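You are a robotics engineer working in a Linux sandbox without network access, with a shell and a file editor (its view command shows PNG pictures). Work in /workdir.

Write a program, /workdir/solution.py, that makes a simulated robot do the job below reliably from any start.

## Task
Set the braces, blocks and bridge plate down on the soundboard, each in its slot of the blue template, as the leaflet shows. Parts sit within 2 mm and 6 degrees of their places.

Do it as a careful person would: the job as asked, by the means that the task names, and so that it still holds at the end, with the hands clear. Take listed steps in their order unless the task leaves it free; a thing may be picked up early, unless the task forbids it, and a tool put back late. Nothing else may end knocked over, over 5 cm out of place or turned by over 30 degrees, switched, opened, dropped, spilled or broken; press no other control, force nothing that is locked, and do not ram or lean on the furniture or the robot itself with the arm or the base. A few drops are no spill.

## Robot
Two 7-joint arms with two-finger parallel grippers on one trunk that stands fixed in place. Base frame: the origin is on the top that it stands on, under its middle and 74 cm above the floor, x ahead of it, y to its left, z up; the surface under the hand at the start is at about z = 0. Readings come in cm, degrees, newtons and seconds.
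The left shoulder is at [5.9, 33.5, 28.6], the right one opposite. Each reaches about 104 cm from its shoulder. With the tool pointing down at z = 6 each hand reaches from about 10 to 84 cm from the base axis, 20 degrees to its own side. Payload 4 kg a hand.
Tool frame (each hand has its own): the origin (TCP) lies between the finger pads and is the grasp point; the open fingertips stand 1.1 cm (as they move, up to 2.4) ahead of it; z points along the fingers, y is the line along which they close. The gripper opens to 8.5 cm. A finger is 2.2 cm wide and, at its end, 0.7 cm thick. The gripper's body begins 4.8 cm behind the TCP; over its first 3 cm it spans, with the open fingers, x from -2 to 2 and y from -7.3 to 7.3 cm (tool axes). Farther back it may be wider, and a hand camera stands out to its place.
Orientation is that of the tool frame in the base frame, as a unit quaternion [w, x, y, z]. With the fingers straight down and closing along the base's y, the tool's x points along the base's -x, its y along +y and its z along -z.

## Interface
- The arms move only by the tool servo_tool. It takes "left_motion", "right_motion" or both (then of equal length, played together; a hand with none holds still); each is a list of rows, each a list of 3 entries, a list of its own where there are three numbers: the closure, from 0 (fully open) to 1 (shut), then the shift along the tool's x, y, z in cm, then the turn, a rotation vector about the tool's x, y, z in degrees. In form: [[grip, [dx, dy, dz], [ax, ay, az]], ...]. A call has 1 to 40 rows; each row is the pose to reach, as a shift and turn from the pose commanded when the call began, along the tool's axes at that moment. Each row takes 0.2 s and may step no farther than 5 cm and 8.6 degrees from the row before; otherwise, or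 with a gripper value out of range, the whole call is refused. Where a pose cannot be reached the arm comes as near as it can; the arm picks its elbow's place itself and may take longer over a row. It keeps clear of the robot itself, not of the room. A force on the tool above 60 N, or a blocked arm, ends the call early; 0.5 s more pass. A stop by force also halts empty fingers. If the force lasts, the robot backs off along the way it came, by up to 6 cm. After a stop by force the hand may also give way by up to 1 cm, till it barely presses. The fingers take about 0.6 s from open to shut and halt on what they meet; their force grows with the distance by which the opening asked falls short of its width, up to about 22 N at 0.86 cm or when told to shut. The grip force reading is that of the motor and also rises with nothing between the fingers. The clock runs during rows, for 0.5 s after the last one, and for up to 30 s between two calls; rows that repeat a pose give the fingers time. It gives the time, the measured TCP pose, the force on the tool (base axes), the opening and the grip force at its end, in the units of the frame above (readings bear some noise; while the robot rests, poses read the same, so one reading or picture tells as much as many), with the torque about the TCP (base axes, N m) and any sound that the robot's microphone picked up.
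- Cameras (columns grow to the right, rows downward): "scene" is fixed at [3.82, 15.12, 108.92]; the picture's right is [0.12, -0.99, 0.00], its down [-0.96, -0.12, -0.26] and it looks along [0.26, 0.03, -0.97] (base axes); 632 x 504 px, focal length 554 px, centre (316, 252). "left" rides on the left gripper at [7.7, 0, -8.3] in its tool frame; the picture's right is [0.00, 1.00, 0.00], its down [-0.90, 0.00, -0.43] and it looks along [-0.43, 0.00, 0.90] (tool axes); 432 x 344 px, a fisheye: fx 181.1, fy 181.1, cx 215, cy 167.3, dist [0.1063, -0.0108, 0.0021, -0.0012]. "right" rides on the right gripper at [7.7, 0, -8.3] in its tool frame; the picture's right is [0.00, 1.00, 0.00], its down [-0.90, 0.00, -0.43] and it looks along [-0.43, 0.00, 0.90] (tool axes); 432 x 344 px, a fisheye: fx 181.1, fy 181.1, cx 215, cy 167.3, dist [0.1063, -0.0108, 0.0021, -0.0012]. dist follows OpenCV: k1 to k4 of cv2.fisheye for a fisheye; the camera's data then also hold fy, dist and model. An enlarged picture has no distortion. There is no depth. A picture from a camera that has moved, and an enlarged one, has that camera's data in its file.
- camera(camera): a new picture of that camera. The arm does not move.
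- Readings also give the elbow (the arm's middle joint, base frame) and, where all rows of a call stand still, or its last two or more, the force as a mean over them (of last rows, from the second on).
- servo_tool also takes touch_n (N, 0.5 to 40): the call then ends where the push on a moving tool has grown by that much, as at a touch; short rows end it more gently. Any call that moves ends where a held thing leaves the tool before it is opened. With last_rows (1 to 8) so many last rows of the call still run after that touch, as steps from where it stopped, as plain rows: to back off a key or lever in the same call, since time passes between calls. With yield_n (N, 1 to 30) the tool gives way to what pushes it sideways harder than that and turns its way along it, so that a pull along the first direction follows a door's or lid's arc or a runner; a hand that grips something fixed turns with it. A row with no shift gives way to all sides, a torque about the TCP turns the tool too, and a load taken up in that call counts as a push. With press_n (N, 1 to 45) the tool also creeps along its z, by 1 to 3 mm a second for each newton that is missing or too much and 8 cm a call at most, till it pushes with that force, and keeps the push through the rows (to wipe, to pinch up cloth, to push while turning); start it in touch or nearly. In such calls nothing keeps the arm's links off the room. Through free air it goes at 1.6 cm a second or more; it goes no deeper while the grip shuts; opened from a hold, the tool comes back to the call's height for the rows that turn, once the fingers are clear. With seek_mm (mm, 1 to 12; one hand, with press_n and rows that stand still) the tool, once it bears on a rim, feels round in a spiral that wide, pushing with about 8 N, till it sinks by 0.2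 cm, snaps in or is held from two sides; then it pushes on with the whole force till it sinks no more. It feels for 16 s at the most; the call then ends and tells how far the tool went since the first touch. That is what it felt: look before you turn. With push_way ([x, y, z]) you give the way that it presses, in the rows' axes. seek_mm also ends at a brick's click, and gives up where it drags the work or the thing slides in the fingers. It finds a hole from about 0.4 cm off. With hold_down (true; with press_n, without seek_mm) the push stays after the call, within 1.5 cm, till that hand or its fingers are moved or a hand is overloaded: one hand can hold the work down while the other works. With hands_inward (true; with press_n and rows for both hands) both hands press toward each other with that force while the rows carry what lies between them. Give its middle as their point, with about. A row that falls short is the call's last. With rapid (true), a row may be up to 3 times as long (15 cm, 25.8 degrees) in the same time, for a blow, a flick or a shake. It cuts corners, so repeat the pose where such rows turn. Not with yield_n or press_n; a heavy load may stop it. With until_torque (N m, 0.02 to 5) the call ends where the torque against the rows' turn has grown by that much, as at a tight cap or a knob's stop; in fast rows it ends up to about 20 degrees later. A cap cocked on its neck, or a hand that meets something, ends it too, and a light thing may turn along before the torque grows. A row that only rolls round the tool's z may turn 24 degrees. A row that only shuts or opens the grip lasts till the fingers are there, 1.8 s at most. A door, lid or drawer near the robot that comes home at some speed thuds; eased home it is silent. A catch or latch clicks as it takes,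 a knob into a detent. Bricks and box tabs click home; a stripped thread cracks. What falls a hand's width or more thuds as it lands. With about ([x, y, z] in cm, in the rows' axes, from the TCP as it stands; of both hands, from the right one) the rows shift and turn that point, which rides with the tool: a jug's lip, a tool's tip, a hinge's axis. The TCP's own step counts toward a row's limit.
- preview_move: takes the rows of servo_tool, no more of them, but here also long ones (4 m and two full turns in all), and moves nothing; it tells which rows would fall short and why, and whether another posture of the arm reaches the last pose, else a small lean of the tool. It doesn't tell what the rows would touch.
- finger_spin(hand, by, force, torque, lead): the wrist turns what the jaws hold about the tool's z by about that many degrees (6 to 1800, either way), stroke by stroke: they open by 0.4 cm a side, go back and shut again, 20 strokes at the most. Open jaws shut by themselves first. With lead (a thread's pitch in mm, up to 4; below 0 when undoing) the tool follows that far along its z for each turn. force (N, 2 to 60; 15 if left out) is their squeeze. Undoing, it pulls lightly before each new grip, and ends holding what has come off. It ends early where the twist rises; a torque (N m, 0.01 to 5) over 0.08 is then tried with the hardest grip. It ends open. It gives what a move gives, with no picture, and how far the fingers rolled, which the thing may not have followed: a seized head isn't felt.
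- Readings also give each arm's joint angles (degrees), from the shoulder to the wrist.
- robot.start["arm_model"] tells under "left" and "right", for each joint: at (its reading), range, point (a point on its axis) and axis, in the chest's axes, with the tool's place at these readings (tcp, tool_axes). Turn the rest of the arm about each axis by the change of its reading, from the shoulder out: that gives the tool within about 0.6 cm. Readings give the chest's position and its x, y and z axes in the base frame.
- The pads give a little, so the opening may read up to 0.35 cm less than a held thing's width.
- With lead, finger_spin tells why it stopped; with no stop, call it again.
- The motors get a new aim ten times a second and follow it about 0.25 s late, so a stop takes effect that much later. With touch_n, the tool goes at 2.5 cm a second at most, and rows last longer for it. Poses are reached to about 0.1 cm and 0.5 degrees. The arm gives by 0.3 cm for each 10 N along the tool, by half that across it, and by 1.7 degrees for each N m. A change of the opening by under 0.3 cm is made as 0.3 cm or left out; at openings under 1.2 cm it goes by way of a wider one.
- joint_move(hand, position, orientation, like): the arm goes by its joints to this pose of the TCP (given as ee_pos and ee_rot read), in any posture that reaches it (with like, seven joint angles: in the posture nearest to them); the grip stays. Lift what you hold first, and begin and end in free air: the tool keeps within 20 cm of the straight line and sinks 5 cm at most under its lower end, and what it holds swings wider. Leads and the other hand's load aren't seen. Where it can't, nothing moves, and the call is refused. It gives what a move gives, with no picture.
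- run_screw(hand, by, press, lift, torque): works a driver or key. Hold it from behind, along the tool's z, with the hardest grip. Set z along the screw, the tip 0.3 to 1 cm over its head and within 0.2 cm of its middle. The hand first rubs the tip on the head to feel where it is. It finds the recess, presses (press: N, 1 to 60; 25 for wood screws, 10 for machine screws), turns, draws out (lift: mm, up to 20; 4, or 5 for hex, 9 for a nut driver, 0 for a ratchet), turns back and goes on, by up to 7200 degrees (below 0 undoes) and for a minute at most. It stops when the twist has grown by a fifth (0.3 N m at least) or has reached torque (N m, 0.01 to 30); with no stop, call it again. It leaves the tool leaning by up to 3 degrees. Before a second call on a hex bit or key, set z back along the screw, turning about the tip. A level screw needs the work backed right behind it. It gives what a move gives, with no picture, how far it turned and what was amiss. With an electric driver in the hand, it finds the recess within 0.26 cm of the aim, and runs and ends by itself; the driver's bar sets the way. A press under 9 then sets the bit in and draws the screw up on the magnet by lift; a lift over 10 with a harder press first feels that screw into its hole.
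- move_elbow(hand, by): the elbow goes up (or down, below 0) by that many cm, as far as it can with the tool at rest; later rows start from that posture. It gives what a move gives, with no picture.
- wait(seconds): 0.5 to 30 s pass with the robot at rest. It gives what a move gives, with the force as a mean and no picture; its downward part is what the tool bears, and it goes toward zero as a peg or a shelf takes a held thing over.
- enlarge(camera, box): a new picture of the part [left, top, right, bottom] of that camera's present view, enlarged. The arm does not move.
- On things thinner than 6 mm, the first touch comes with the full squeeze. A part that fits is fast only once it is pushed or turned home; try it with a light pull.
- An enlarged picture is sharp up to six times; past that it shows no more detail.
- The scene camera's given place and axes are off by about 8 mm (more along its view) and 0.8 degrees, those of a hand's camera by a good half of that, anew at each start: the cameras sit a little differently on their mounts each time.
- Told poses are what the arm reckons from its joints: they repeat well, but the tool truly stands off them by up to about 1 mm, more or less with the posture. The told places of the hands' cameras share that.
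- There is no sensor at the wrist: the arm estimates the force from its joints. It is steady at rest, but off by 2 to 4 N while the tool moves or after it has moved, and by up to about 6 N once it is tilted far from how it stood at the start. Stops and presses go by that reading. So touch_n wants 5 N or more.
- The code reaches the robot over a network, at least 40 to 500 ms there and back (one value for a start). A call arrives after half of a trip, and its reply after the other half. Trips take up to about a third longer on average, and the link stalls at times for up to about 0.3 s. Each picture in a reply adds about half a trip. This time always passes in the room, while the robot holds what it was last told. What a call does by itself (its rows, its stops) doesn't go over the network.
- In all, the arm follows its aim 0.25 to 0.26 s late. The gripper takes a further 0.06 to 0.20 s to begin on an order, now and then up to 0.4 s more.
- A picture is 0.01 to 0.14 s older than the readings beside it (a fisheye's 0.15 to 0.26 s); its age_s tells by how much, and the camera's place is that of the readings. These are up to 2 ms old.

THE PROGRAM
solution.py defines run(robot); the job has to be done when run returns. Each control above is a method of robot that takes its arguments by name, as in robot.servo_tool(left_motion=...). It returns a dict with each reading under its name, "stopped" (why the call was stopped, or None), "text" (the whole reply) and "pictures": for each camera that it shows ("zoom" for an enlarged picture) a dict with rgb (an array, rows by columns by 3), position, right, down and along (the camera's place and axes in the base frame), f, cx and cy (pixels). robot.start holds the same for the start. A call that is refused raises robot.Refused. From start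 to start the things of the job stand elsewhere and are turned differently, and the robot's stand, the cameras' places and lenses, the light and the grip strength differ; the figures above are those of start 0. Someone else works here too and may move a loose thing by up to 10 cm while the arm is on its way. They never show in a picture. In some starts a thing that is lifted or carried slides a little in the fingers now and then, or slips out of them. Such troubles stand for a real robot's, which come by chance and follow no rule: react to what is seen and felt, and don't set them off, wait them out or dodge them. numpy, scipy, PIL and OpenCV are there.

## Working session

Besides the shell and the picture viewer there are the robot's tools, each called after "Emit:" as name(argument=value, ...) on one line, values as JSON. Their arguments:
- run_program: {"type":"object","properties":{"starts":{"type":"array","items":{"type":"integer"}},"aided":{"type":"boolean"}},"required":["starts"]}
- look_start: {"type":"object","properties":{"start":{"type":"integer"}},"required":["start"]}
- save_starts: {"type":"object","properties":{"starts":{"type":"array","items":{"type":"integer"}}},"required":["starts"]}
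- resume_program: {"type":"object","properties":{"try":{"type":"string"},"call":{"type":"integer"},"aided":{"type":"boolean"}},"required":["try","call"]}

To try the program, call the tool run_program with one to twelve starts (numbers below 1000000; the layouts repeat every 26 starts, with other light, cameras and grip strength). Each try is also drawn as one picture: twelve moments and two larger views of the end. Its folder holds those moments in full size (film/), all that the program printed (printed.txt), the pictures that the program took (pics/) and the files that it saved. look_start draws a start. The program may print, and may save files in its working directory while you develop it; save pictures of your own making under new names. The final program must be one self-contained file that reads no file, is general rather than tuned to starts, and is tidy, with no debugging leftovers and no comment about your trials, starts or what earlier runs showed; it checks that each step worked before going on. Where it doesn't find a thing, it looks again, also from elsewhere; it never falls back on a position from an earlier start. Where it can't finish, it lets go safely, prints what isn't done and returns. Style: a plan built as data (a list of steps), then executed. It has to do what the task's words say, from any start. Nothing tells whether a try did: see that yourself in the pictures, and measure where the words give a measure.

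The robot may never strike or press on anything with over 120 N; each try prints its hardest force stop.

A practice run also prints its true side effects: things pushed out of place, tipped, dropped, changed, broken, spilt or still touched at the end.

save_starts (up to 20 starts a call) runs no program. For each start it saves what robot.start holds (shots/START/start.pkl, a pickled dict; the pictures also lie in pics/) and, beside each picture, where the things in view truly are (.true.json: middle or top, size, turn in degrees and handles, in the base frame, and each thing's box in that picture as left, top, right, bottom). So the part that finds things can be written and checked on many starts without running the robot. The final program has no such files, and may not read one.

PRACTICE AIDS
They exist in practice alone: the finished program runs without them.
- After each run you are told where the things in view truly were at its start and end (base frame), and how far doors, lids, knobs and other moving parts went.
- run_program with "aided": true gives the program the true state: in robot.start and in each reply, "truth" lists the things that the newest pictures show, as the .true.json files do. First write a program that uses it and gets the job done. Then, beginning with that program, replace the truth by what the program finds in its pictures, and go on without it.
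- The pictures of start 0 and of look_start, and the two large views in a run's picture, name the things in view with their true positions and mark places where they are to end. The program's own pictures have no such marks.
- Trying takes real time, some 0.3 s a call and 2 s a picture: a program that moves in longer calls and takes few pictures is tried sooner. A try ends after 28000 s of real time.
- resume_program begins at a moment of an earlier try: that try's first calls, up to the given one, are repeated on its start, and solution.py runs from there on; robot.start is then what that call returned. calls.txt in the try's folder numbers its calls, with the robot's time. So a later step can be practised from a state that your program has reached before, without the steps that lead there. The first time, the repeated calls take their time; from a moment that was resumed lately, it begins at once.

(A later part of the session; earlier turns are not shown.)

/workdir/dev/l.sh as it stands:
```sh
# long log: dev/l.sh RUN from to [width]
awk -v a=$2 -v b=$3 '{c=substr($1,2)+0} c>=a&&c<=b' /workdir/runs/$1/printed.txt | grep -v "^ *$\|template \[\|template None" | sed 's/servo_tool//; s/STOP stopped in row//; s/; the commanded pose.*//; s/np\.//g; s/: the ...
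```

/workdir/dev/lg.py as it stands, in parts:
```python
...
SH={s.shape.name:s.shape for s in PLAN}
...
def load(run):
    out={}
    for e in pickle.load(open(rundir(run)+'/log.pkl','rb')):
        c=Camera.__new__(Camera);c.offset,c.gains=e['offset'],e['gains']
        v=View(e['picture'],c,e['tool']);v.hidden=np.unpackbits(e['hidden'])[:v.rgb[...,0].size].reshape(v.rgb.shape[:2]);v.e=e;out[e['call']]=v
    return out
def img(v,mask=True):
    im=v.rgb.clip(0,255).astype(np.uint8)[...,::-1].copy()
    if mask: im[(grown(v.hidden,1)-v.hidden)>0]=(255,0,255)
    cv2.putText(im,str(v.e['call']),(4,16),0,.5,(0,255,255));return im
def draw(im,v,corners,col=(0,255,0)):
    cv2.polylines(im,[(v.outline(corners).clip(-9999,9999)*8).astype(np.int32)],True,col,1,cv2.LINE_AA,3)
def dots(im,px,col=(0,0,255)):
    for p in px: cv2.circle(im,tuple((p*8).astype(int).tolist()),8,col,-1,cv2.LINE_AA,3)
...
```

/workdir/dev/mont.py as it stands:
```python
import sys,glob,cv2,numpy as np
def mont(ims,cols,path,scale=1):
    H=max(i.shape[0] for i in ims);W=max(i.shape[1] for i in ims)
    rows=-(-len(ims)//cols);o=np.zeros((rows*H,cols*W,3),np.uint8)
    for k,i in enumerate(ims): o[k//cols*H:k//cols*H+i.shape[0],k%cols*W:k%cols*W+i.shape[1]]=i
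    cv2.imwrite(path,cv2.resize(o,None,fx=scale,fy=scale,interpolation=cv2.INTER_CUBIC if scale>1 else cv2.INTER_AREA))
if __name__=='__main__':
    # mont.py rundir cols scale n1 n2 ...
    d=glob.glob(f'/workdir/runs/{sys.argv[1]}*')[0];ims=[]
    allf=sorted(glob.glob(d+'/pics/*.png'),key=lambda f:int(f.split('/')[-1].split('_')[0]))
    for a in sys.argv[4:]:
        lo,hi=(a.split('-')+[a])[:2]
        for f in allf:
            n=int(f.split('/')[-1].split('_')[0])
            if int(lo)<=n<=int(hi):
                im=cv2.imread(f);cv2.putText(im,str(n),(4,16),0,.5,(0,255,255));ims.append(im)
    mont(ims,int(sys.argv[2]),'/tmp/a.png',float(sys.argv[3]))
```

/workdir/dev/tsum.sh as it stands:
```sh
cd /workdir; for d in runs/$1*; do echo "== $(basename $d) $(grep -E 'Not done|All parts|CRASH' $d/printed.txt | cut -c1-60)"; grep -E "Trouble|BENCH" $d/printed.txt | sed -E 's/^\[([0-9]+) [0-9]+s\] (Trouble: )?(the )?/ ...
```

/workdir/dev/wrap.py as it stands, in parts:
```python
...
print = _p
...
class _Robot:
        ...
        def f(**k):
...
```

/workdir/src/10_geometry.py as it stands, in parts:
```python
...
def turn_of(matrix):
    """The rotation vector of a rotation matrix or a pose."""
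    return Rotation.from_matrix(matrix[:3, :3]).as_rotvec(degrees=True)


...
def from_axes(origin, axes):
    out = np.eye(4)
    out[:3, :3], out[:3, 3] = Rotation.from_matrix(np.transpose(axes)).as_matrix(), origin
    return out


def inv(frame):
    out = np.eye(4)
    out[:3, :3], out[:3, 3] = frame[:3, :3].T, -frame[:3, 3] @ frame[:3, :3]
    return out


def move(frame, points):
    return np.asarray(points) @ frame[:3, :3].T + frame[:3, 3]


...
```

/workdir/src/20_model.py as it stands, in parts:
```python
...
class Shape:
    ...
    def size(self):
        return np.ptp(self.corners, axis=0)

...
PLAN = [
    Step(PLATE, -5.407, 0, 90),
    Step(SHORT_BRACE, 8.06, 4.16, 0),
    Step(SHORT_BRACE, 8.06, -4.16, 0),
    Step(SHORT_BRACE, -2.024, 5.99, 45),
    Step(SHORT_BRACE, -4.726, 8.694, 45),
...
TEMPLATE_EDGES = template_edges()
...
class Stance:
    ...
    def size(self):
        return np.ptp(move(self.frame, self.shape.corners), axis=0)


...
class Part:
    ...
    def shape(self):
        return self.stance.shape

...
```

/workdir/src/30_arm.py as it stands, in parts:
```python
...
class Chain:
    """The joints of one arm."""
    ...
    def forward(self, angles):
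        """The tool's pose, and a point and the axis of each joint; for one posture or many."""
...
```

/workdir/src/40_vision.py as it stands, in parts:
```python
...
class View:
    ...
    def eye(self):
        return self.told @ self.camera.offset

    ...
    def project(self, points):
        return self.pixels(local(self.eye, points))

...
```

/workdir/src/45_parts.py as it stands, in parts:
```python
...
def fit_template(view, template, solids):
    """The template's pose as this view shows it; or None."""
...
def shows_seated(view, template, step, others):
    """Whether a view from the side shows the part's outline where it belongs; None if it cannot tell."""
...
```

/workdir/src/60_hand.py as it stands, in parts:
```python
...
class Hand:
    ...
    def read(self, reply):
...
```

Emit:
run_program(starts=[104,105,108,111], aided=true)

```text
start 104: the program ran to its end; ended at 1009 s after 616 calls; force stops 0; side effects: none; picture: runs/043_start104/film.png
truly, at the start (base frame, cm): wide cross brace middle [54.9, 50.3, 0.8], turned -176.0 degrees; slim cross brace middle [47.1, 33.1, 0.8], turned 6.0 degrees; transverse bar middle [41.2, 28.6, 0.9], turned 5.0 degrees; long tone bar middle [36.9, 24.3, 0.7], turned -6.0 degrees; short tone bar middle [7.1, 46.7, 0.7], turned -133.0 degrees; short brace middle [51.7, 9.5, 0.7], turned 95.0 degrees; short brace middle [21.8, 30.3, 0.7], turned -173.0 degrees; short brace middle [25.3, 34.7, 0.7], turned -39.0 degrees; short brace middle [28.7, 46.5, 0.7], turned 26.0 degrees; short brace middle [32.5, 20.6, 0.7], turned 29.0 degrees; short brace middle [27.9, 30.7, 0.7], turned -22.0 degrees; neck block middle [52.8, 41.1, 2.5], turned 39.0 degrees; tail block middle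 [22.5, 21.7, 2.5], turned -53.0 degrees; bridge plate middle [37.7, 42.0, 1.1], turned -87.0 degrees; plate rest middle [37.7, 42.0, 0.4], turned -87.0 degrees; leaflet middle [64.6, 7.4, 13.3], turned -90.0 degrees
truly, at the end (base frame, cm): wide cross brace middle [34.1, 0.4, 2.2], turned -45.0 degrees; slim cross brace middle [37.3, 0.3, 2.2], turned -135.0 degrees; transverse bar middle [35.7, -12.1, 2.3], turned 0.0 degrees; long tone bar middle [36.2, 8.5, 2.2], turned 12.0 degrees; short tone bar middle [34.4, 11.3, 2.2], turned -168.0 degrees; short brace middle [39.9, -9.3, 2.1], turned 90.0 degrees; short brace middle [44.4, 3.5, 2.1], turned 135.0 degrees; short brace middle [29.7, 0.8, 2.1], turned -135.0 degrees; short brace middle [27.0, 3.5, 2.1], turned -135.0 degrees; short brace middle [31.5, -9.3, 2.1], turned -90.0 degrees; short brace middle [41.7, 0.8, 2.1], turned -45.0 degrees; neck block middle [35.7, -15.3, 4.0], turned -90.0 degrees; tail block middle [35.7, 14.6, 4.0], turned -90.0 degrees; bridge plate middle [35.7, 4.2, 1.7], turned -91.0 degrees

start 105: the program ran to its end; ended at 1979 s after 1200 calls; force stops 0; side effects: none; picture: runs/043_start105/film.png
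truly, at the start (base frame, cm): wide cross brace middle [45.8, 25.9, 0.8], turned 4.0 degrees; slim cross brace middle [48.0, 38.9, 0.8], turned 170.0 degrees; transverse bar middle [43.2, 19.4, 0.9], turned 1.0 degrees; long tone bar middle [45.8, 15.9, 0.7], turned -1.0 degrees; short tone bar middle [22.5, 31.7, 0.7], turned -140.0 degrees; short brace middle [46.9, 22.2, 0.7], turned 171.0 degrees; short brace middle [6.0, 17.3, 0.7], turned 147.0 degrees; short brace middle [23.8, 12.6, 0.7], turned 11.0 degrees; short brace middle [33.0, 12.2, 0.7], turned 137.0 degrees; short brace middle [43.6, 11.3, 0.7], turned 113.0 degrees; short brace middle [25.9, 22.2, 0.7], turned -137.0 degrees; neck block middle [6.7, 24.5, 2.5], turned -76.0 degrees; tail block middle [31.5, 17.6, 2.5], turned -75.0 degrees; bridge plate middle [46.2, 30.6, 1.1], turned -92.0 degrees; leaflet middle [64.5, -1.1, 13.3], turned -90.0 degrees; cream coil middle [29.5, -38.2, 0.7], turned -90.0 degrees
truly, at the end (base frame, cm): wide cross brace middle [34.1, -9.6, 2.2], turned -45.0 degrees; slim cross brace middle [37.4, -9.6, 2.2], turned -135.0 degrees; transverse bar middle [35.7, -22.1, 2.3], turned 0.0 degrees; long tone bar middle [36.2, -1.5, 2.2], turned 11.0 degrees; short tone bar middle [34.4, 1.3, 2.2], turned -168.0 degrees; short brace middle [44.4, -6.4, 2.1], turned 135.0 degrees; short brace middle [27.0, -6.5, 2.1], turned 45.0 degrees; short brace middle [41.7, -9.1, 2.1], turned -45.0 degrees; short brace middle [31.5, -19.2, 2.1], turned 90.0 degrees; short brace middle [39.9, -19.2, 2.1], turned -90.0 degrees; short brace middle [29.7, -9.2, 2.1], turned -135.0 degrees; neck block middle [1.6, 26.1, 1.3], turned 133.0 degrees; tail block middle [35.7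, 4.6, 4.0], turned -90.0 degrees; bridge plate middle [35.7, -5.8, 1.7], turned -90.0 degrees

start 108: the program ran to its end; ended at 2268 s after 1385 calls; force stops 0; side effects: none; picture: runs/043_start108/film.png
truly, at the start (base frame, cm): wide cross brace middle [37.6, 67.4, 0.8], turned 5.0 degrees; slim cross brace middle [41.7, 63.1, 0.8], turned 0.0 degrees; transverse bar middle [54.6, 77.0, 0.9], turned -176.0 degrees; long tone bar middle [36.6, 60.6, 0.7], turned 0.0 degrees; short tone bar middle [11.8, 47.6, 0.7], turned 167.0 degrees; short brace middle [18.9, 79.5, 0.7], turned 43.0 degrees; short brace middle [19.1, 71.2, 0.7], turned 156.0 degrees; short brace middle [53.3, 68.4, 0.7], turned -126.0 degrees; short brace middle [28.8, 55.4, 0.7], turned -45.0 degrees; short brace middle [21.2, 66.4, 0.7], turned -115.0 degrees; short brace middle [35.0, 80.1, 0.7], turned 123.0 degrees; neck block middle [12.7, 67.2, 2.5], turned 171.0 degrees; tail block middle [36.0, 51.7, 2.5], turned -70.0 degrees; bridge plate middle [38.3, 72.4, 1.1], turned -89.0 degrees; bar magnet middle [37.4, -1.4, 1.8], turned -90.0 degrees; base plate middle [43.9, -1.4, 2.2], turned -90.0 degrees
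truly, at the end (base frame, cm): wide cross brace middle [34.1, 30.4, 2.2], turned -45.0 degrees; slim cross brace middle [37.3, 30.4, 2.2], turned -135.0 degrees; transverse bar middle [35.7, 17.9, 2.3], turned 0.0 degrees; long tone bar middle [36.2, 38.5, 2.2], turned 11.0 degrees; short tone bar middle [34.4, 41.3, 2.2], turned 11.0 degrees; short brace middle [29.7, 30.8, 2.1], turned -135.0 degrees; short brace middle [31.6, 20.7, 2.1], turned 90.0 degrees; short brace middle [41.7, 30.8, 2.1], turned 135.0 degrees; short brace middle [39.9, 20.7, 2.1], turned -90.0 degrees; short brace middle [27.1, 33.5, 2.1], turned -135.0 degrees; short brace middle [44.4, 33.5, 2.1], turned 135.0 degrees; neck block middle [35.7, 14.7, 4.0], turned -90.0 degrees; tail block middle [35.7, 44.7, 4.0], turned -90.0 degrees; bridge plate middle [35.7, 34.2, 1.7], turned -90.0 degrees

start 111: the program ran to its end; ended at 1157 s after 708 calls; force stops 0; side effects: none; picture: runs/043_start111/film.png
truly, at the start (base frame, cm): wide cross brace middle [40.6, 26.2, 0.8], turned 3.0 degrees; slim cross brace middle [41.5, 22.2, 0.8], turned -2.0 degrees; transverse bar middle [42.9, 19.1, 0.9], turned 1.0 degrees; long tone bar middle [46.9, 38.5, 0.7], turned -13.0 degrees; short tone bar middle [31.9, 40.0, 0.7], turned 13.0 degrees; short brace middle [51.1, 16.0, 0.7], turned -13.0 degrees; short brace middle [10.5, 4.1, 0.7], turned 48.0 degrees; short brace middle [38.8, 12.3, 0.7], turned -120.0 degrees; short brace middle [29.9, 17.4, 0.7], turned 143.0 degrees; short brace middle [22.4, 36.9, 0.7], turned -48.0 degrees; short brace middle [19.9, 31.9, 0.7], turned -174.0 degrees; neck block middle [21.3, 23.9, 2.5], turned 63.0 degrees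; tail block middle [31.0, 31.9, 2.5], turned 54.0 degrees; bridge plate middle [43.2, 32.6, 1.1], turned -84.0 degrees; leaflet middle [64.7, 1.5, 13.3], turned -89.0 degrees; plate rest middle [43.2, 32.6, 0.4], turned -84.0 degrees
truly, at the end (base frame, cm): wide cross brace middle [34.1, -9.6, 2.2], turned -45.0 degrees; slim cross brace middle [37.3, -9.6, 2.2], turned -135.0 degrees; transverse bar middle [35.7, -22.1, 2.3], turned 0.0 degrees; long tone bar middle [36.2, -1.5, 2.2], turned 11.0 degrees; short tone bar middle [34.4, 1.3, 2.2], turned 12.0 degrees; short brace middle [41.7, -9.2, 2.1], turned -45.0 degrees; short brace middle [31.5, -19.2, 2.1], turned -90.0 degrees; short brace middle [39.9, -19.2, 2.1], turned -90.0 degrees; short brace middle [44.4, -6.5, 2.1], turned 135.0 degrees; short brace middle [27.0, -6.5, 2.1], turned 45.0 degrees; short brace middle [29.7, -9.2, 2.1], turned -135.0 degrees; neck block middle [35.7, -25.3, 4.0], turned 90.0 degrees; tail block middle [35.7, 4.6, 4.0], turned 89.0 degrees; bridge plate middle [35.8, -5.8, 1.7], turned -90.0 degrees
```

```bash
cd /workdir; sh dev/tsum.sh 043; grep -n "neck block\|STEP 13" runs/043_start105/printed.txt | cut -c1-150 | head -30
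```

```text
== 043_start104 [616 354s] All parts sit in their slots.

== 043_start105 [1200 832s] Not done: neck block
131 sb NOGO|608 neck slipped|
== 043_start108 [1385 806s] All parts sit in their slots.
137 sb slipped|335 sb MOVED|571 short-t does not sit in its slot|750 neck does not sit in its slot|784 short-t has come out of its slot|789 transverse bar has come out of its slot|796 tail has come out of its slot|869 transverse bar slipped|972 short-t slipped|1178 transverse bar LOOK|1324 neck NOGO|
== 043_start111 [708 426s] All parts sit in their slots.
303 sb NOGO|523 short-t MOVED|593 tail LOOK|
158:[585 300s] STEP 13 neck block 1
159:[591 309s] take neck block [ 6.7  24.51  0.  ] -165.9 left cost 7.2 lean [ -0. -42.] x 0.0 open 6.0
163:[607 314s] set down neck block [17.  0.  0.] -90.0
166:[608 315s] Trouble: the neck block slipped out of the fingers.
169:[614 320s] STEP 13 neck block 0
337:[1200 832s] Not done: neck block
```

```bash
cd /workdir; sh dev/l.sh 043_start105 585 800 | head -60; sh dev/l.sh 043_start105 110 135;  sh dev/l.sh 043_start111 285 305
```

```text
[585 300s]    seated? [True_]
[585 300s] STEP 13 neck block 1
[591 309s] take neck block [ 6.7  24.51  0.  ] -165.9 left cost 7.2 lean [ -0. -42.] x 0.0 open 6.0
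[593 310s]    again [-0.2  1.2  0. ] mm [ 0.    0.   -0.01] deg
[597 311s]    again [ 0.3 -0.1  0. ] mm [0.  0.  0.1] deg
[607 314s]    took w=4.60
[607 314s] set down neck block [17.  0.  0.] -90.0
[608 315s]     joint_move {'hand': 'left'} STOP stopped (left hand): the held thing left the tool
[608 315s]    near [ 6.58 16.54 13.19]
[608 315s] Trouble: the neck block slipped out of the fingers.
[611 318s]    overview ++++++++++++?
[614 320s]    overview ++?++++++++++
[614 320s] STEP 13 neck block 0
[617 322s]    examined [ 6.58 16.54] 0 [4.6]
[624 327s]    examined [ 1.3  26.34] 0 [4.6]
[628 329s]    examined [ 6.58 16.54] 0 [4.6]
[634 332s]    examined [ 1.73 25.78] 0 [4.6]
[637 333s]    examined [ 6.58 16.54] 0 [4.6]
[637 333s] stir [ 6.58 16.54  1.  ] False
[637 333s]    examined [ 8.89 33.84] 0 [4.6]
[645 337s]    examined [ 1.73 25.78] 0 [4.6]
[645 337s] stir [ 1.73 25.78  0.8 ] False
[650 341s]    examined [ 8.75 -2.16] 0 [4.6]
[653 342s]    examined [26.82 15.77] 0 [4.6]
[657 344s]    examined [26.89 33.77] 0 [4.6]
[661 346s]    examined [26.75 -2.23] 0 [4.6]
[669 351s]    examined [  8.69 -20.16] 0 [4.6]
[673 353s]    examined [44.82 15.7 ] 0 [4.6]
[677 356s]    examined [ 23.04 -35.38] 0 [4.6]
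[680 358s]    examined [ 26.69 -20.23] 0 [4.6]
[685 362s]    examined [ 29.63 -34.97] 0 [4.6]
[690 366s]    examined [44.89 33.7 ] 0 [4.6]
[693 367s]    examined [44.75 -2.3 ] 0 [4.6]
[693 368s]    examined [ 8.89 33.84] 0 [4.6]
[696 370s]    examined [ 8.75 -2.16] 0 [4.6]
[700 372s]    examined [26.82 15.77] 0 [4.6]
[708 378s]    examined [ 24.11 -33.95] 0 [4.6]
[713 383s]    examined [ 42.31 -38.  ] 0 [4.6]
[720 390s]    examined [ 29.82 -41.7 ] 0 [4.6]
[725 395s]    examined [ 35.34 -42.45] 0 [4.6]
[725 395s]    examined [26.89 33.77] 0 [4.6]
[732 402s]    examined [ 29.63 -34.97] 0 [4.6]
[737 407s]    examined [ 23.66 -41.47] 0 [4.6]
[741 410s]    examined [26.75 -2.23] 0 [4.6]
[744 412s]    examined [ 44.69 -20.3 ] 0 [4.6]
[748 415s]    examined [  8.62 -38.16] 0 [4.6]
[753 420s]    examined [ 35.26 -36.64] 0 [4.6]
[758 425s]    examined [ 42.08 -44.1 ] 0 [4.6]
[763 430s]    examined [ 35.26 -36.64] 0 [4.6]
[771 438s]    examined [ 23.66 -41.47] 0 [4.6]
[776 442s]    examined [ 32.52 -28.05] 0 [4.6]
[779 445s]    examined [ 32.52 -28.05] 0 [4.6]
[784 448s]    examined [62.82 15.64] 0 [4.6]
[791 455s]    examined [ 47.93 -41.41] 0 [4.6]
[799 465s]    examined [ 29.35 -40.54] 0 [4.6]
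[799 465s]    examined [ 32.52 -28.05] 0 [4.6]
[799 470s] rub right [ 35.77 -28.18   4.78] [1.56 0.9  0.  ]
[110 70s]    again [1.7 0.9 0. ] mm [ 0.   0.  -0.7] deg
[114 72s]    again [-0.1  0.6  0. ] mm [ 0.    0.   -0.45] deg
[121 75s]    took w=0.60
[125 77s]    held [-1.5  0.   0. ] mm [-0.   -0.   -0.01] deg
[128 78s]      {'touch_n': 5}  3 (left hand)
[130 86s]      {'press_n': 6, 'seek_mm': 2}  1 (left hand): it sank and bears again, or is held from two sides; the comm
[131 93s]      {'press_n': 6, 'seek_mm': 2} STOP None
[131 93s]    insert False [ 0.8 -0.4 -2. ] mm [0.41 0.4  0.27] deg dz 2.0 [-5.  -2.5  6.8]
[131 93s] Trouble: the short brace does not go into its slot.
[132 95s] set down short brace [ 17. -18.   0.] 0.0
[135 98s]      {'touch_n': 5}  9 (left hand)
[288 176s]    took w=0.59
[294 180s]    held [ 1.6 -0.2 -0. ] mm [ 0.   -0.   -0.04] deg
[300 182s]      {'touch_n': 5}  4 (right hand)
[302 184s]      {'press_n': 6, 'seek_mm': 2}  1 (right hand): it sank and bears again, or is held from two sides; the com
[303 191s]      {'press_n': 6, 'seek_mm': 2} STOP None
[303 191s]    insert False [ 1.9 -0.1 -2.1] mm [-0.57 -0.73 -0.73] deg dz 2.1 [ 3.3 -2.5  6.2]
[303 191s] Trouble: the short brace does not go into its slot.
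[304 193s] set down short brace [17. -6.  0.] 0.0
```

```bash
cd /workdir; sh dev/l.sh 043_start108 540 800 | grep -v "again\|examined"
```

```text
[546 292s]    took w=0.61
[553 299s]    held [-4.4  0.3  0. ] mm [ 0.    0.   -0.13] deg
[557 301s]      {'touch_n': 5}  5 (left hand)
[559 307s]      {'press_n': 6, 'seek_mm': 2} STOP None
[560 313s]      {'press_n': 6, 'seek_mm': 2} STOP None
[560 313s]    insert True [ 2.4 -0.5  1.1] mm [-0.29 -0.18  0.12] deg dz 0.3 [1.  0.6 3.8]
[565 315s]    seated? [False_]
[568 317s]    seated? [False_]
[571 318s] Trouble: the short tone bar does not sit in its slot.
[574 320s]    overview +++++-?+++
[577 321s]    overview ++++?+++++
[580 322s]    seated? [True_]
[580 322s] STEP 10 short tone bar 4
[584 328s] take short tone bar [34.37 41.33  1.45] 11.6 left cost 0.0 lean [0. 0.] x -0.0 open 2.0
[597 332s]    took w=0.61
[597 332s] set down short tone bar [26. 51.  0.] 0.0
[601 335s]      {'touch_n': 5}  10 (left hand)
[606 337s] facing short tone bar [26.37 50.99  0.  ] 0.1 
[608 338s] take short tone bar [26.37 50.99  0.  ] 0.1 left cost 0.0 lean [0. 0.] x -0.0 open 2.0
[621 342s]    took w=0.61
[625 344s]    held [-0.3  0.1  0. ] mm [-0.   -0.   -0.28] deg
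[631 346s]      {'touch_n': 5}  5 (left hand)
[631 346s]    insert True [-0.1  0.   0.1] mm [0.11 0.01 0.34] deg dz -0.1 [ 0.1  0.9 -1. ]
[636 348s]    seated? [True_]
[636 348s] STEP 11 transverse bar 3
[639 353s] take transverse bar [54.57 77.07  0.  ] -176.0 left cost 4.7 lean [-32.   0.] x 3.7 open 1.6
[654 358s]    took w=0.86
[660 363s]    held None
[665 365s]    held [-2.   0.5  0. ] mm [-0.    0.    0.11] deg
[669 366s]      {'touch_n': 5}  5 (left hand)
[670 367s]      {'touch_n': 7}  3 (left hand)
[671 375s]    insert True [1.7 0.4 2.6] mm [ 0.28  0.63 -0.54] deg dz -1.3 [1.9 0.  0.5]
[679 379s]    seated? [True_, True_]
[679 379s] STEP 12 tail block 2
[681 380s] take tail block [36.07 51.81  0.  ] -158.0 left cost 0.0 lean [0. 0.] x -0.0 open 2.8
[694 385s]    took w=1.40
[698 386s]    held [0.2 0.1 0. ] mm [-0.    0.   -0.02] deg
[704 388s]      {'touch_n': 5}  5 (left hand)
[704 388s]    insert True [-0.2  0.   0.1] mm [ 0.11  0.11 -0.2 ] deg dz -0.1 [-0.1 -0.7 -0.4]
[709 390s]    seated? [True_]
[709 390s] STEP 13 neck block 1
[711 391s] take neck block [12.65 67.25  0.  ] 81.3 left cost 0.0 lean [-0.  0.] x 0.0 open 4.0
[727 396s]    took w=2.59
[733 399s]    held [-1.1  0.2  0. ] mm [ 0.   -0.    0.08] deg
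[739 402s]    insert True [1.8 0.3 0.9] mm [-0.11  0.23 -0.01] deg dz -0.9 [-0.7  0.5 17.3]
[744 403s]    seated? [False_]
[747 405s]    seated? [True_]
[750 406s]    discovered neck block [35.67 14.7   1.85] 179.7 0.82
[750 407s] Trouble: the neck block does not sit in its slot.
[753 409s]    overview +++++-?+++--?
[756 411s]    overview +++??+++++++?
[759 412s]    seated? [True_]
[763 414s]    seated? [False_]
[766 415s]    seated? [False_]
[771 417s]    seated? [False_, False_]
[777 419s]    seated? [False_, False_]
[781 421s]    seated? [False_]
[784 422s]    seated? [False_]
[784 422s] Trouble: the short tone bar has come out of its slot.
[789 425s] Trouble: the transverse bar has come out of its slot.
[796 431s] Trouble: the tail block has come out of its slot.
[799 433s]    discovered tail block FALLEN1 [35.53 42.86  1.85] 175.3 0.80
[799 433s] STEP 10 short tone bar 4
```

```bash
cd /workdir; cat > /tmp/v1.py <<'EOF'
exec(open('/workdir/dev/lg.py').read().split("if __name__")[0])
V=load(sys.argv[1]);ims=[]
for a in sys.argv[2:]:
    call,k=map(int,a.split(':'));v=V[call];step=PLAN[k];T=v.e['template']
    parts=[move(f,SH[n].corners) for n,f,*_ in v.e['loose']]
    seated={i:move(T@PLAN[i].seat,PLAN[i].shape.corners) for i in v.e['seated']}
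    t=fit_template(v,T,parts+list(seated.values()))
    im=img(v)
    if t is not None:
        print(call,(inv(T)@t)[:3,3],turn_of(inv(T)@t),shows_seated(v,t,step,parts+[c for i,c in seated.items() if i!=k]), v.e['hand'], v.eye[:3,3], v.e['offset'][:3,3])
        draw(im,v,move(t@step.seat,step.shape.corners))
        dots(im,v.project(move(t,TEMPLATE_EDGES[0][::3])))
    ims.append(im)
mont(ims,3,'/tmp/a.png',1.0)
EOF
python3 - <<'EOF'
import pickle
L=pickle.load(open('/workdir/runs/043_start108/log.pkl','rb'));print([e['call'] for e in L if 620<e['call']<800])
EOF
python3 /tmp/v1.py 043_start108 636:10 763:10 766:10 744:13 747:13 781:12
```

```text
[625, 636, 641, 646, 660, 665, 677, 679, 683, 687, 698, 709, 713, 717, 733, 744, 747, 750, 753, 756, 759, 763, 766, 769, 771, 775, 777, 781, 784, 787, 789, 792, 794, 796, 799]
636 [-0.    0.04  0.03] [ 0.    0.   -0.06] True left [31.97 55.49 27.24] [-0.14  0.31  1.13]
763 [ 0.02  0.04 -0.01] [0.   0.   0.03] False left [30.63 55.76 27.23] [-0.14  0.31  1.13]
766 [-0.04 -0.03  0.02] [0.   0.   0.09] False left [36.81 27.18 27.27] [-0.14  0.31  1.13]
744 [ 0.01 -0.03  0.04] [ 0.  0. -0.] False left [34.96 29.4  29.08] [-0.14  0.31  1.13]
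747 [-0.05 -0.08  0.03] [0.   0.   0.04] True left [35.11  0.2  29.05] [-0.14  0.31  1.13]
781 [0.03 0.05 0.02] [0.   0.   0.16] False left [35.18 59.01 29.11] [-0.14  0.31  1.13]
```

View /tmp/a.png

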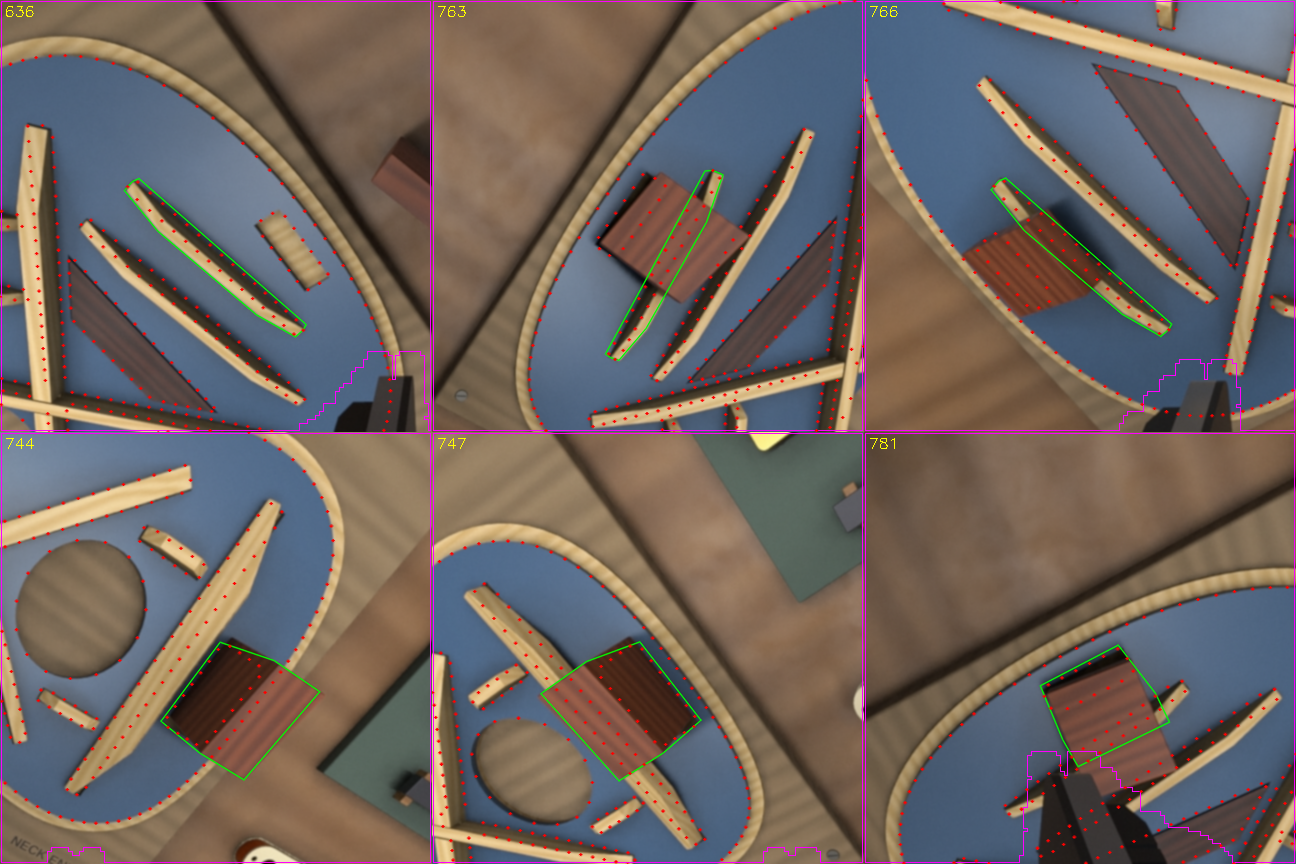

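```bash
cd /workdir; python3 dev/lg.py 043_start108 3 1.0 677 679 709 717 733 753; python3 - <<'EOF'
import pickle,numpy as np
np.set_printoptions(precision=1,suppress=True,linewidth=200)
exec(open('/workdir/dev/offline.py').read())
A=pickle.load(open('/workdir/runs/043_start108/ang.pkl','rb'))
first,_=pickle.load(open('/workdir/runs/043_start108/snaps.pkl','rb'))
ch=Chain(first['arm_model']['left'],from_axes(first['chest position'],first['chest axes']))
prev=None
for c,n,r,like,h in A:
    if 724<=c<=745:
        a=np.array(r['left_joint angles']);t=ch.forward(a)[0]
        print(c,n,t[:3,3],t[:3,2],r['stopped'] and r['stopped'][:40])
        if n=='joint_move': print('     ',np.array([ch.forward(x)[0][:3,3] for x in np.linspace(prev,a,6)[1:-1]]).round(1).tolist())
    if r['left_joint angles'] is not None: prev=np.array(r['left_joint angles'])
EOF
```

```text
724 servo_tool [12.6 67.2  4.6] [-0.  0. -1.] None
725 servo_tool [12.6 67.2  4.6] [-0.  0. -1.] None
726 servo_tool [12.7 67.3  4.6] [-0.  0. -1.] None
727 servo_tool [12.6 67.2 11.6] [-0.  0. -1.] None
728 joint_move [30.7 56.3 11.6] [-0.  0. -1.] None
      [[16.8, 65.9, 11.6], [20.7, 64.2, 11.6], [24.4, 61.9, 11.6], [27.7, 59.3, 11.6]]
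729 joint_move [38.6 37.3 11.6] [-0.  0. -1.] None
      [[33.2, 52.9, 11.6], [35.3, 49.2, 11.6], [36.9, 45.4, 11.6], [38.0, 41.4, 11.6]]
730 joint_move [34.2 17.9 11.6] [ 0.  0. -1.] None
      [[38.7, 33.2, 11.6], [38.3, 29.2, 11.6], [37.4, 25.2, 11.6], [36.0, 21.5, 11.6]]
731 servo_tool [34.2 17.8  9.1] [ 0. -0. -1.] None
732 wait [34.3 17.9  9.1] [ 0. -0. -1.] NoneTraceback (most recent call last):
  File "<stdin>", line 10, in <module>
  File "<string>", line 436, in forward
TypeError: unsupported operand type(s) for -: 'NoneType' and 'float'
```

View /tmp/a.png

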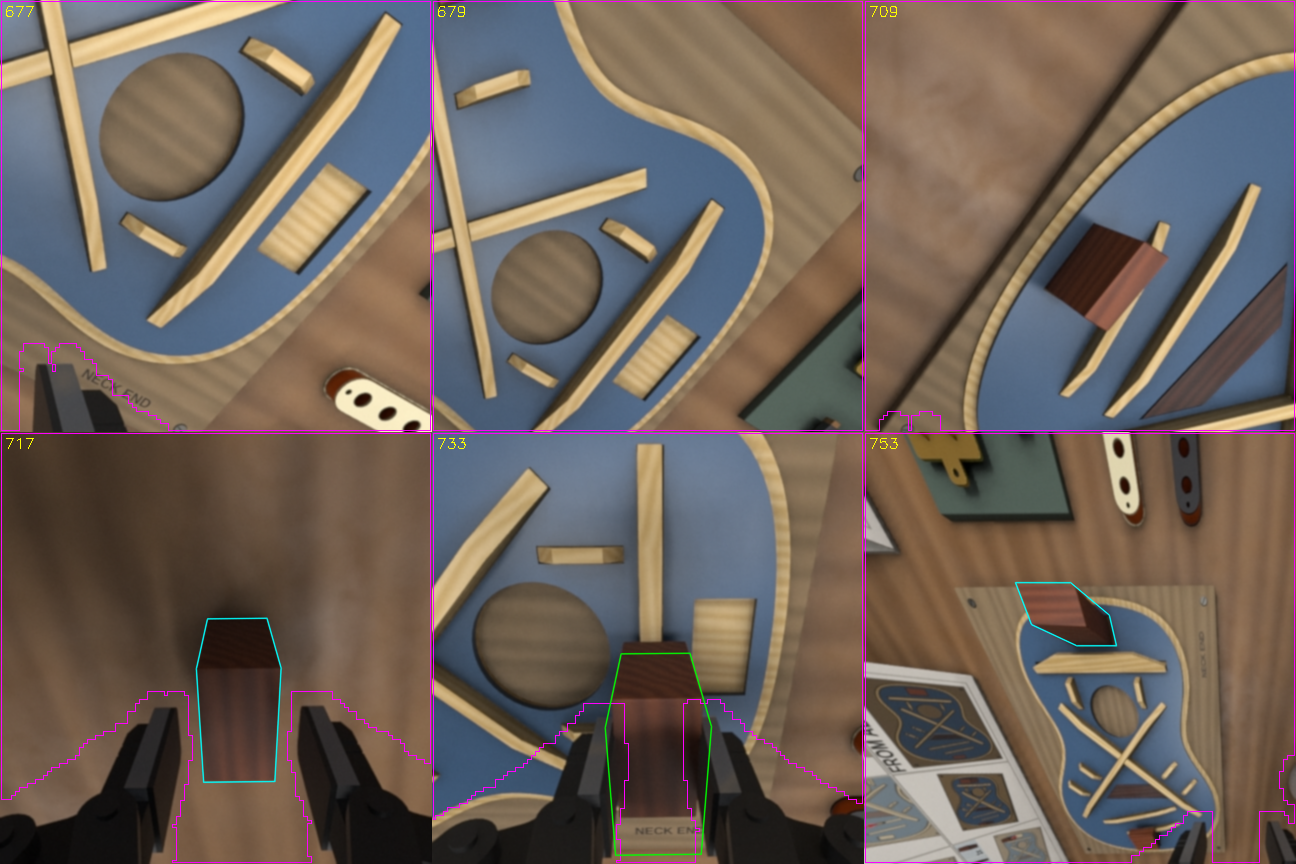

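```bash
cd /workdir; cat > /tmp/s1.py <<'EOF'
exec(open('/workdir/dev/lg.py').read().split("if __name__")[0])
import os
rows=[]
for d in sorted(glob.glob('/workdir/runs/0[234]*')):
    if not os.path.exists(d+'/log.pkl') or int(os.path.basename(d)[:3])<25: continue
    for e in pickle.load(open(d+'/log.pkl','rb')):
        if e['load'] and e['truth']:
            sh=SH[e['load']];f=e['tool']@e['held'];mid=move(f,(0,0,sh.size[2]/2))
            c=[t for t in e['truth'] if t['name']==e['load']] if isinstance(e['truth'],list) else []
            if not c: continue
            t=min(c,key=lambda t:np.linalg.norm(np.array(t['middle'])-mid))
            dlt=(np.array(t['middle'])-mid)@f[:3,:3]
            if np.linalg.norm(dlt)<3: rows.append((os.path.basename(d),e['call'],e['load'],dlt*10,t.get('size')))
print(len(rows))
D=np.array([r[3] for r in rows]);print(np.percentile(D,[1,5,25,50,75,95,99],axis=0))
for r in rows:
    if abs(r[3][2])>1.8 or abs(r[3][0])>3: print(r[0],r[1],r[2],r[3].round(1),r[4])
EOF
timeout 500 python3 /tmp/s1.py | head -70; ls runs/042_start108/pics | wc -l
```

```text
1168Traceback (most recent call last):
  File "/tmp/s1.py", line 11, in <module>
    t=min(c,key=lambda t:np.linalg.norm(np.array(t['middle'])-mid))
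  File "/tmp/s1.py", line 11, in <lambda>
    t=min(c,key=lambda t:np.linalg.norm(np.array(t['middle'])-mid))
                                                 ~^^^^^^^^^^
KeyError: 'middle'
```

```bash
cd /workdir; python3 - <<'EOF'
import pickle
L=pickle.load(open('/workdir/runs/043_start108/log.pkl','rb'))
e=[e for e in L if e['call']==733][0];print(str(e['truth'])[:700])
EOF
```

```text
[{'name': 'wide cross brace', 'centre': [34.1, 30.4, 2.2], 'size': [23.8, 0.9, 1.5], 'yaw': -45.0, 'tilt': 0, 'foot_top_z': [1.5, 3.0]}, {'name': 'slim cross brace', 'centre': [37.3, 30.4, 2.2], 'size': [23.8, 0.7, 1.5], 'yaw': -135.0, 'tilt': 0, 'foot_top_z': [1.5, 3.0]}, {'name': 'transverse bar', 'centre': [35.8, 18.0, 2.3], 'size': [15.6, 0.9, 1.7], 'yaw': 0.0, 'tilt': 0, 'foot_top_z': [1.4, 3.1]}, {'name': 'long tone bar', 'centre': [36.2, 38.5, 2.2], 'size': [13.3, 0.6, 1.4], 'yaw': 11.0, 'tilt': 0, 'foot_top_z': [1.5, 2.9]}, {'name': 'short tone bar', 'centre': [34.4, 41.3, 2.2], 'size': [10.0, 0.6, 1.4], 'yaw': -168.0, 'tilt': 0, 'foot_top_z': [1.5, 2.9]}, {'name': 'short brace', 'ce
```

```bash
cd /workdir; sed -i "s/t\['middle'\]/t['centre']/g; s/t.get('size')/t.get('tilt')/; s/abs(r\[3\]\[0\])>3/abs(r[3][0])>3 or r[4]>2/" /tmp/s1.py; timeout 500 python3 /tmp/s1.py | head -70
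```

```text
706
[[-1.74 -1.56 -2.93]
 [-1.17 -0.98 -1.01]
 [-0.47 -0.36 -0.2 ]
 [ 0.12  0.02  0.  ]
 [ 0.67  0.35  0.3 ]
 [ 1.45  0.96  0.8 ]
 [ 2.1   1.46  1.31]]
025_start15 803 short brace [ 1.8 -0.2 -2.1] 4
025_start15 808 short brace [ 1.4  0.4 -2.2] 4
025_start15 813 short brace [ 1.6 -0.5 -2.9] 4
025_start3 456 short tone bar [ 0.1  0.1 -1.6] 3
025_start3 526 tail block [-0.5 -1.1 -1.8] 1
025_start7 515 tail block [-0.3 -0.7 -4.8] 0
026_start16 192 short brace [ 1.   0.  -3.2] 0
030_start16 401 short brace [-0.3  0.1 -2.3] 1
031_start17 484 short brace [-0.8 -0.3 -6.2] 11
032_start17 183 bridge plate [-0.5  0.9 -0.1] 180
032_start17 629 short brace [-3.1  0.7 -1.1] 1
032_start19 212 short brace [ 3.5 -1.3  1.8] 179
032_start21 400 short brace [ 1.  -0.4 -2.1] 3
033_start18 1329 tail block [ 0.4 -0.3  0.2] 180
034_start17 160 bridge plate [-0.3  1.4  0.8] 180
034_start19 61 bridge plate [ 2.1 -1.   1.9] 0
036_start28 558 wide cross brace [1.4 0.  0.5] 10
036_start28 563 wide cross brace [0.7 0.5 0.8] 12
036_start28 568 wide cross brace [ 0.4 -0.3 -0.1] 10
036_start36 785 neck block [ 0.2 -0.6  0.3] 179
038_start21 909 long tone bar [-1.7 -0.9 -2.5] 0
039_start11 1118 neck block [0.5 0.  0.4] 180
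039_start17 371 short brace [-0.8  1.3 -2. ] 1
039_start19 96 bridge plate [ 1.5 -0.9  1.9] 1
039_start19 397 short brace [-3.   0.2  1.8] 1
039_start19 1262 tail block [ 2.7 -1.9 -3.3] 1
039_start19 1570 neck block [ 1.4 -0.6 -4.9] 179
039_start19 2013 neck block [-0.4  0.3 -2.5] 0
039_start22 938 tail block [ 0.1  0.5 -0.3] 180
039_start7 517 short brace [-0.3 -0.1 -2.3] 0
039_start7 1488 neck block [-0.4 -0.1 -0.8] 180
040_start4 102 bridge plate [1.5 0.8 0.4] 180
040_start5 1043 neck block [-0.1  0.5  0.7] 180
043_start104 302 short brace [ 0.6 -0.6 -1.9] 0
043_start105 125 short brace [ 0.4 -0.3 -2.2] 1
043_start108 733 neck block [  0.5   0.1 -14.4] 0
043_start108 1285 tail block [0.4 0.1 0.6] 180
043_start108 1317 neck block [-0.5  0.3 -4.3] 1
043_start111 294 short brace [ 0.7  0.3 -2.1] 1
043_start111 653 tail block [-0.2 -0.6  0.4] 180
```

```bash
cd /workdir; python3 - <<'EOF'
import pickle
L=pickle.load(open('/workdir/runs/043_start105/log.pkl','rb'));print([e['call'] for e in L if 614<e['call']<660])
EOF
python3 dev/lg.py 043_start105 4 0.75 615-650
```

```text
[617, 622, 624, 628, 632, 634, 637, 643, 645, 650, 653, 657]
```

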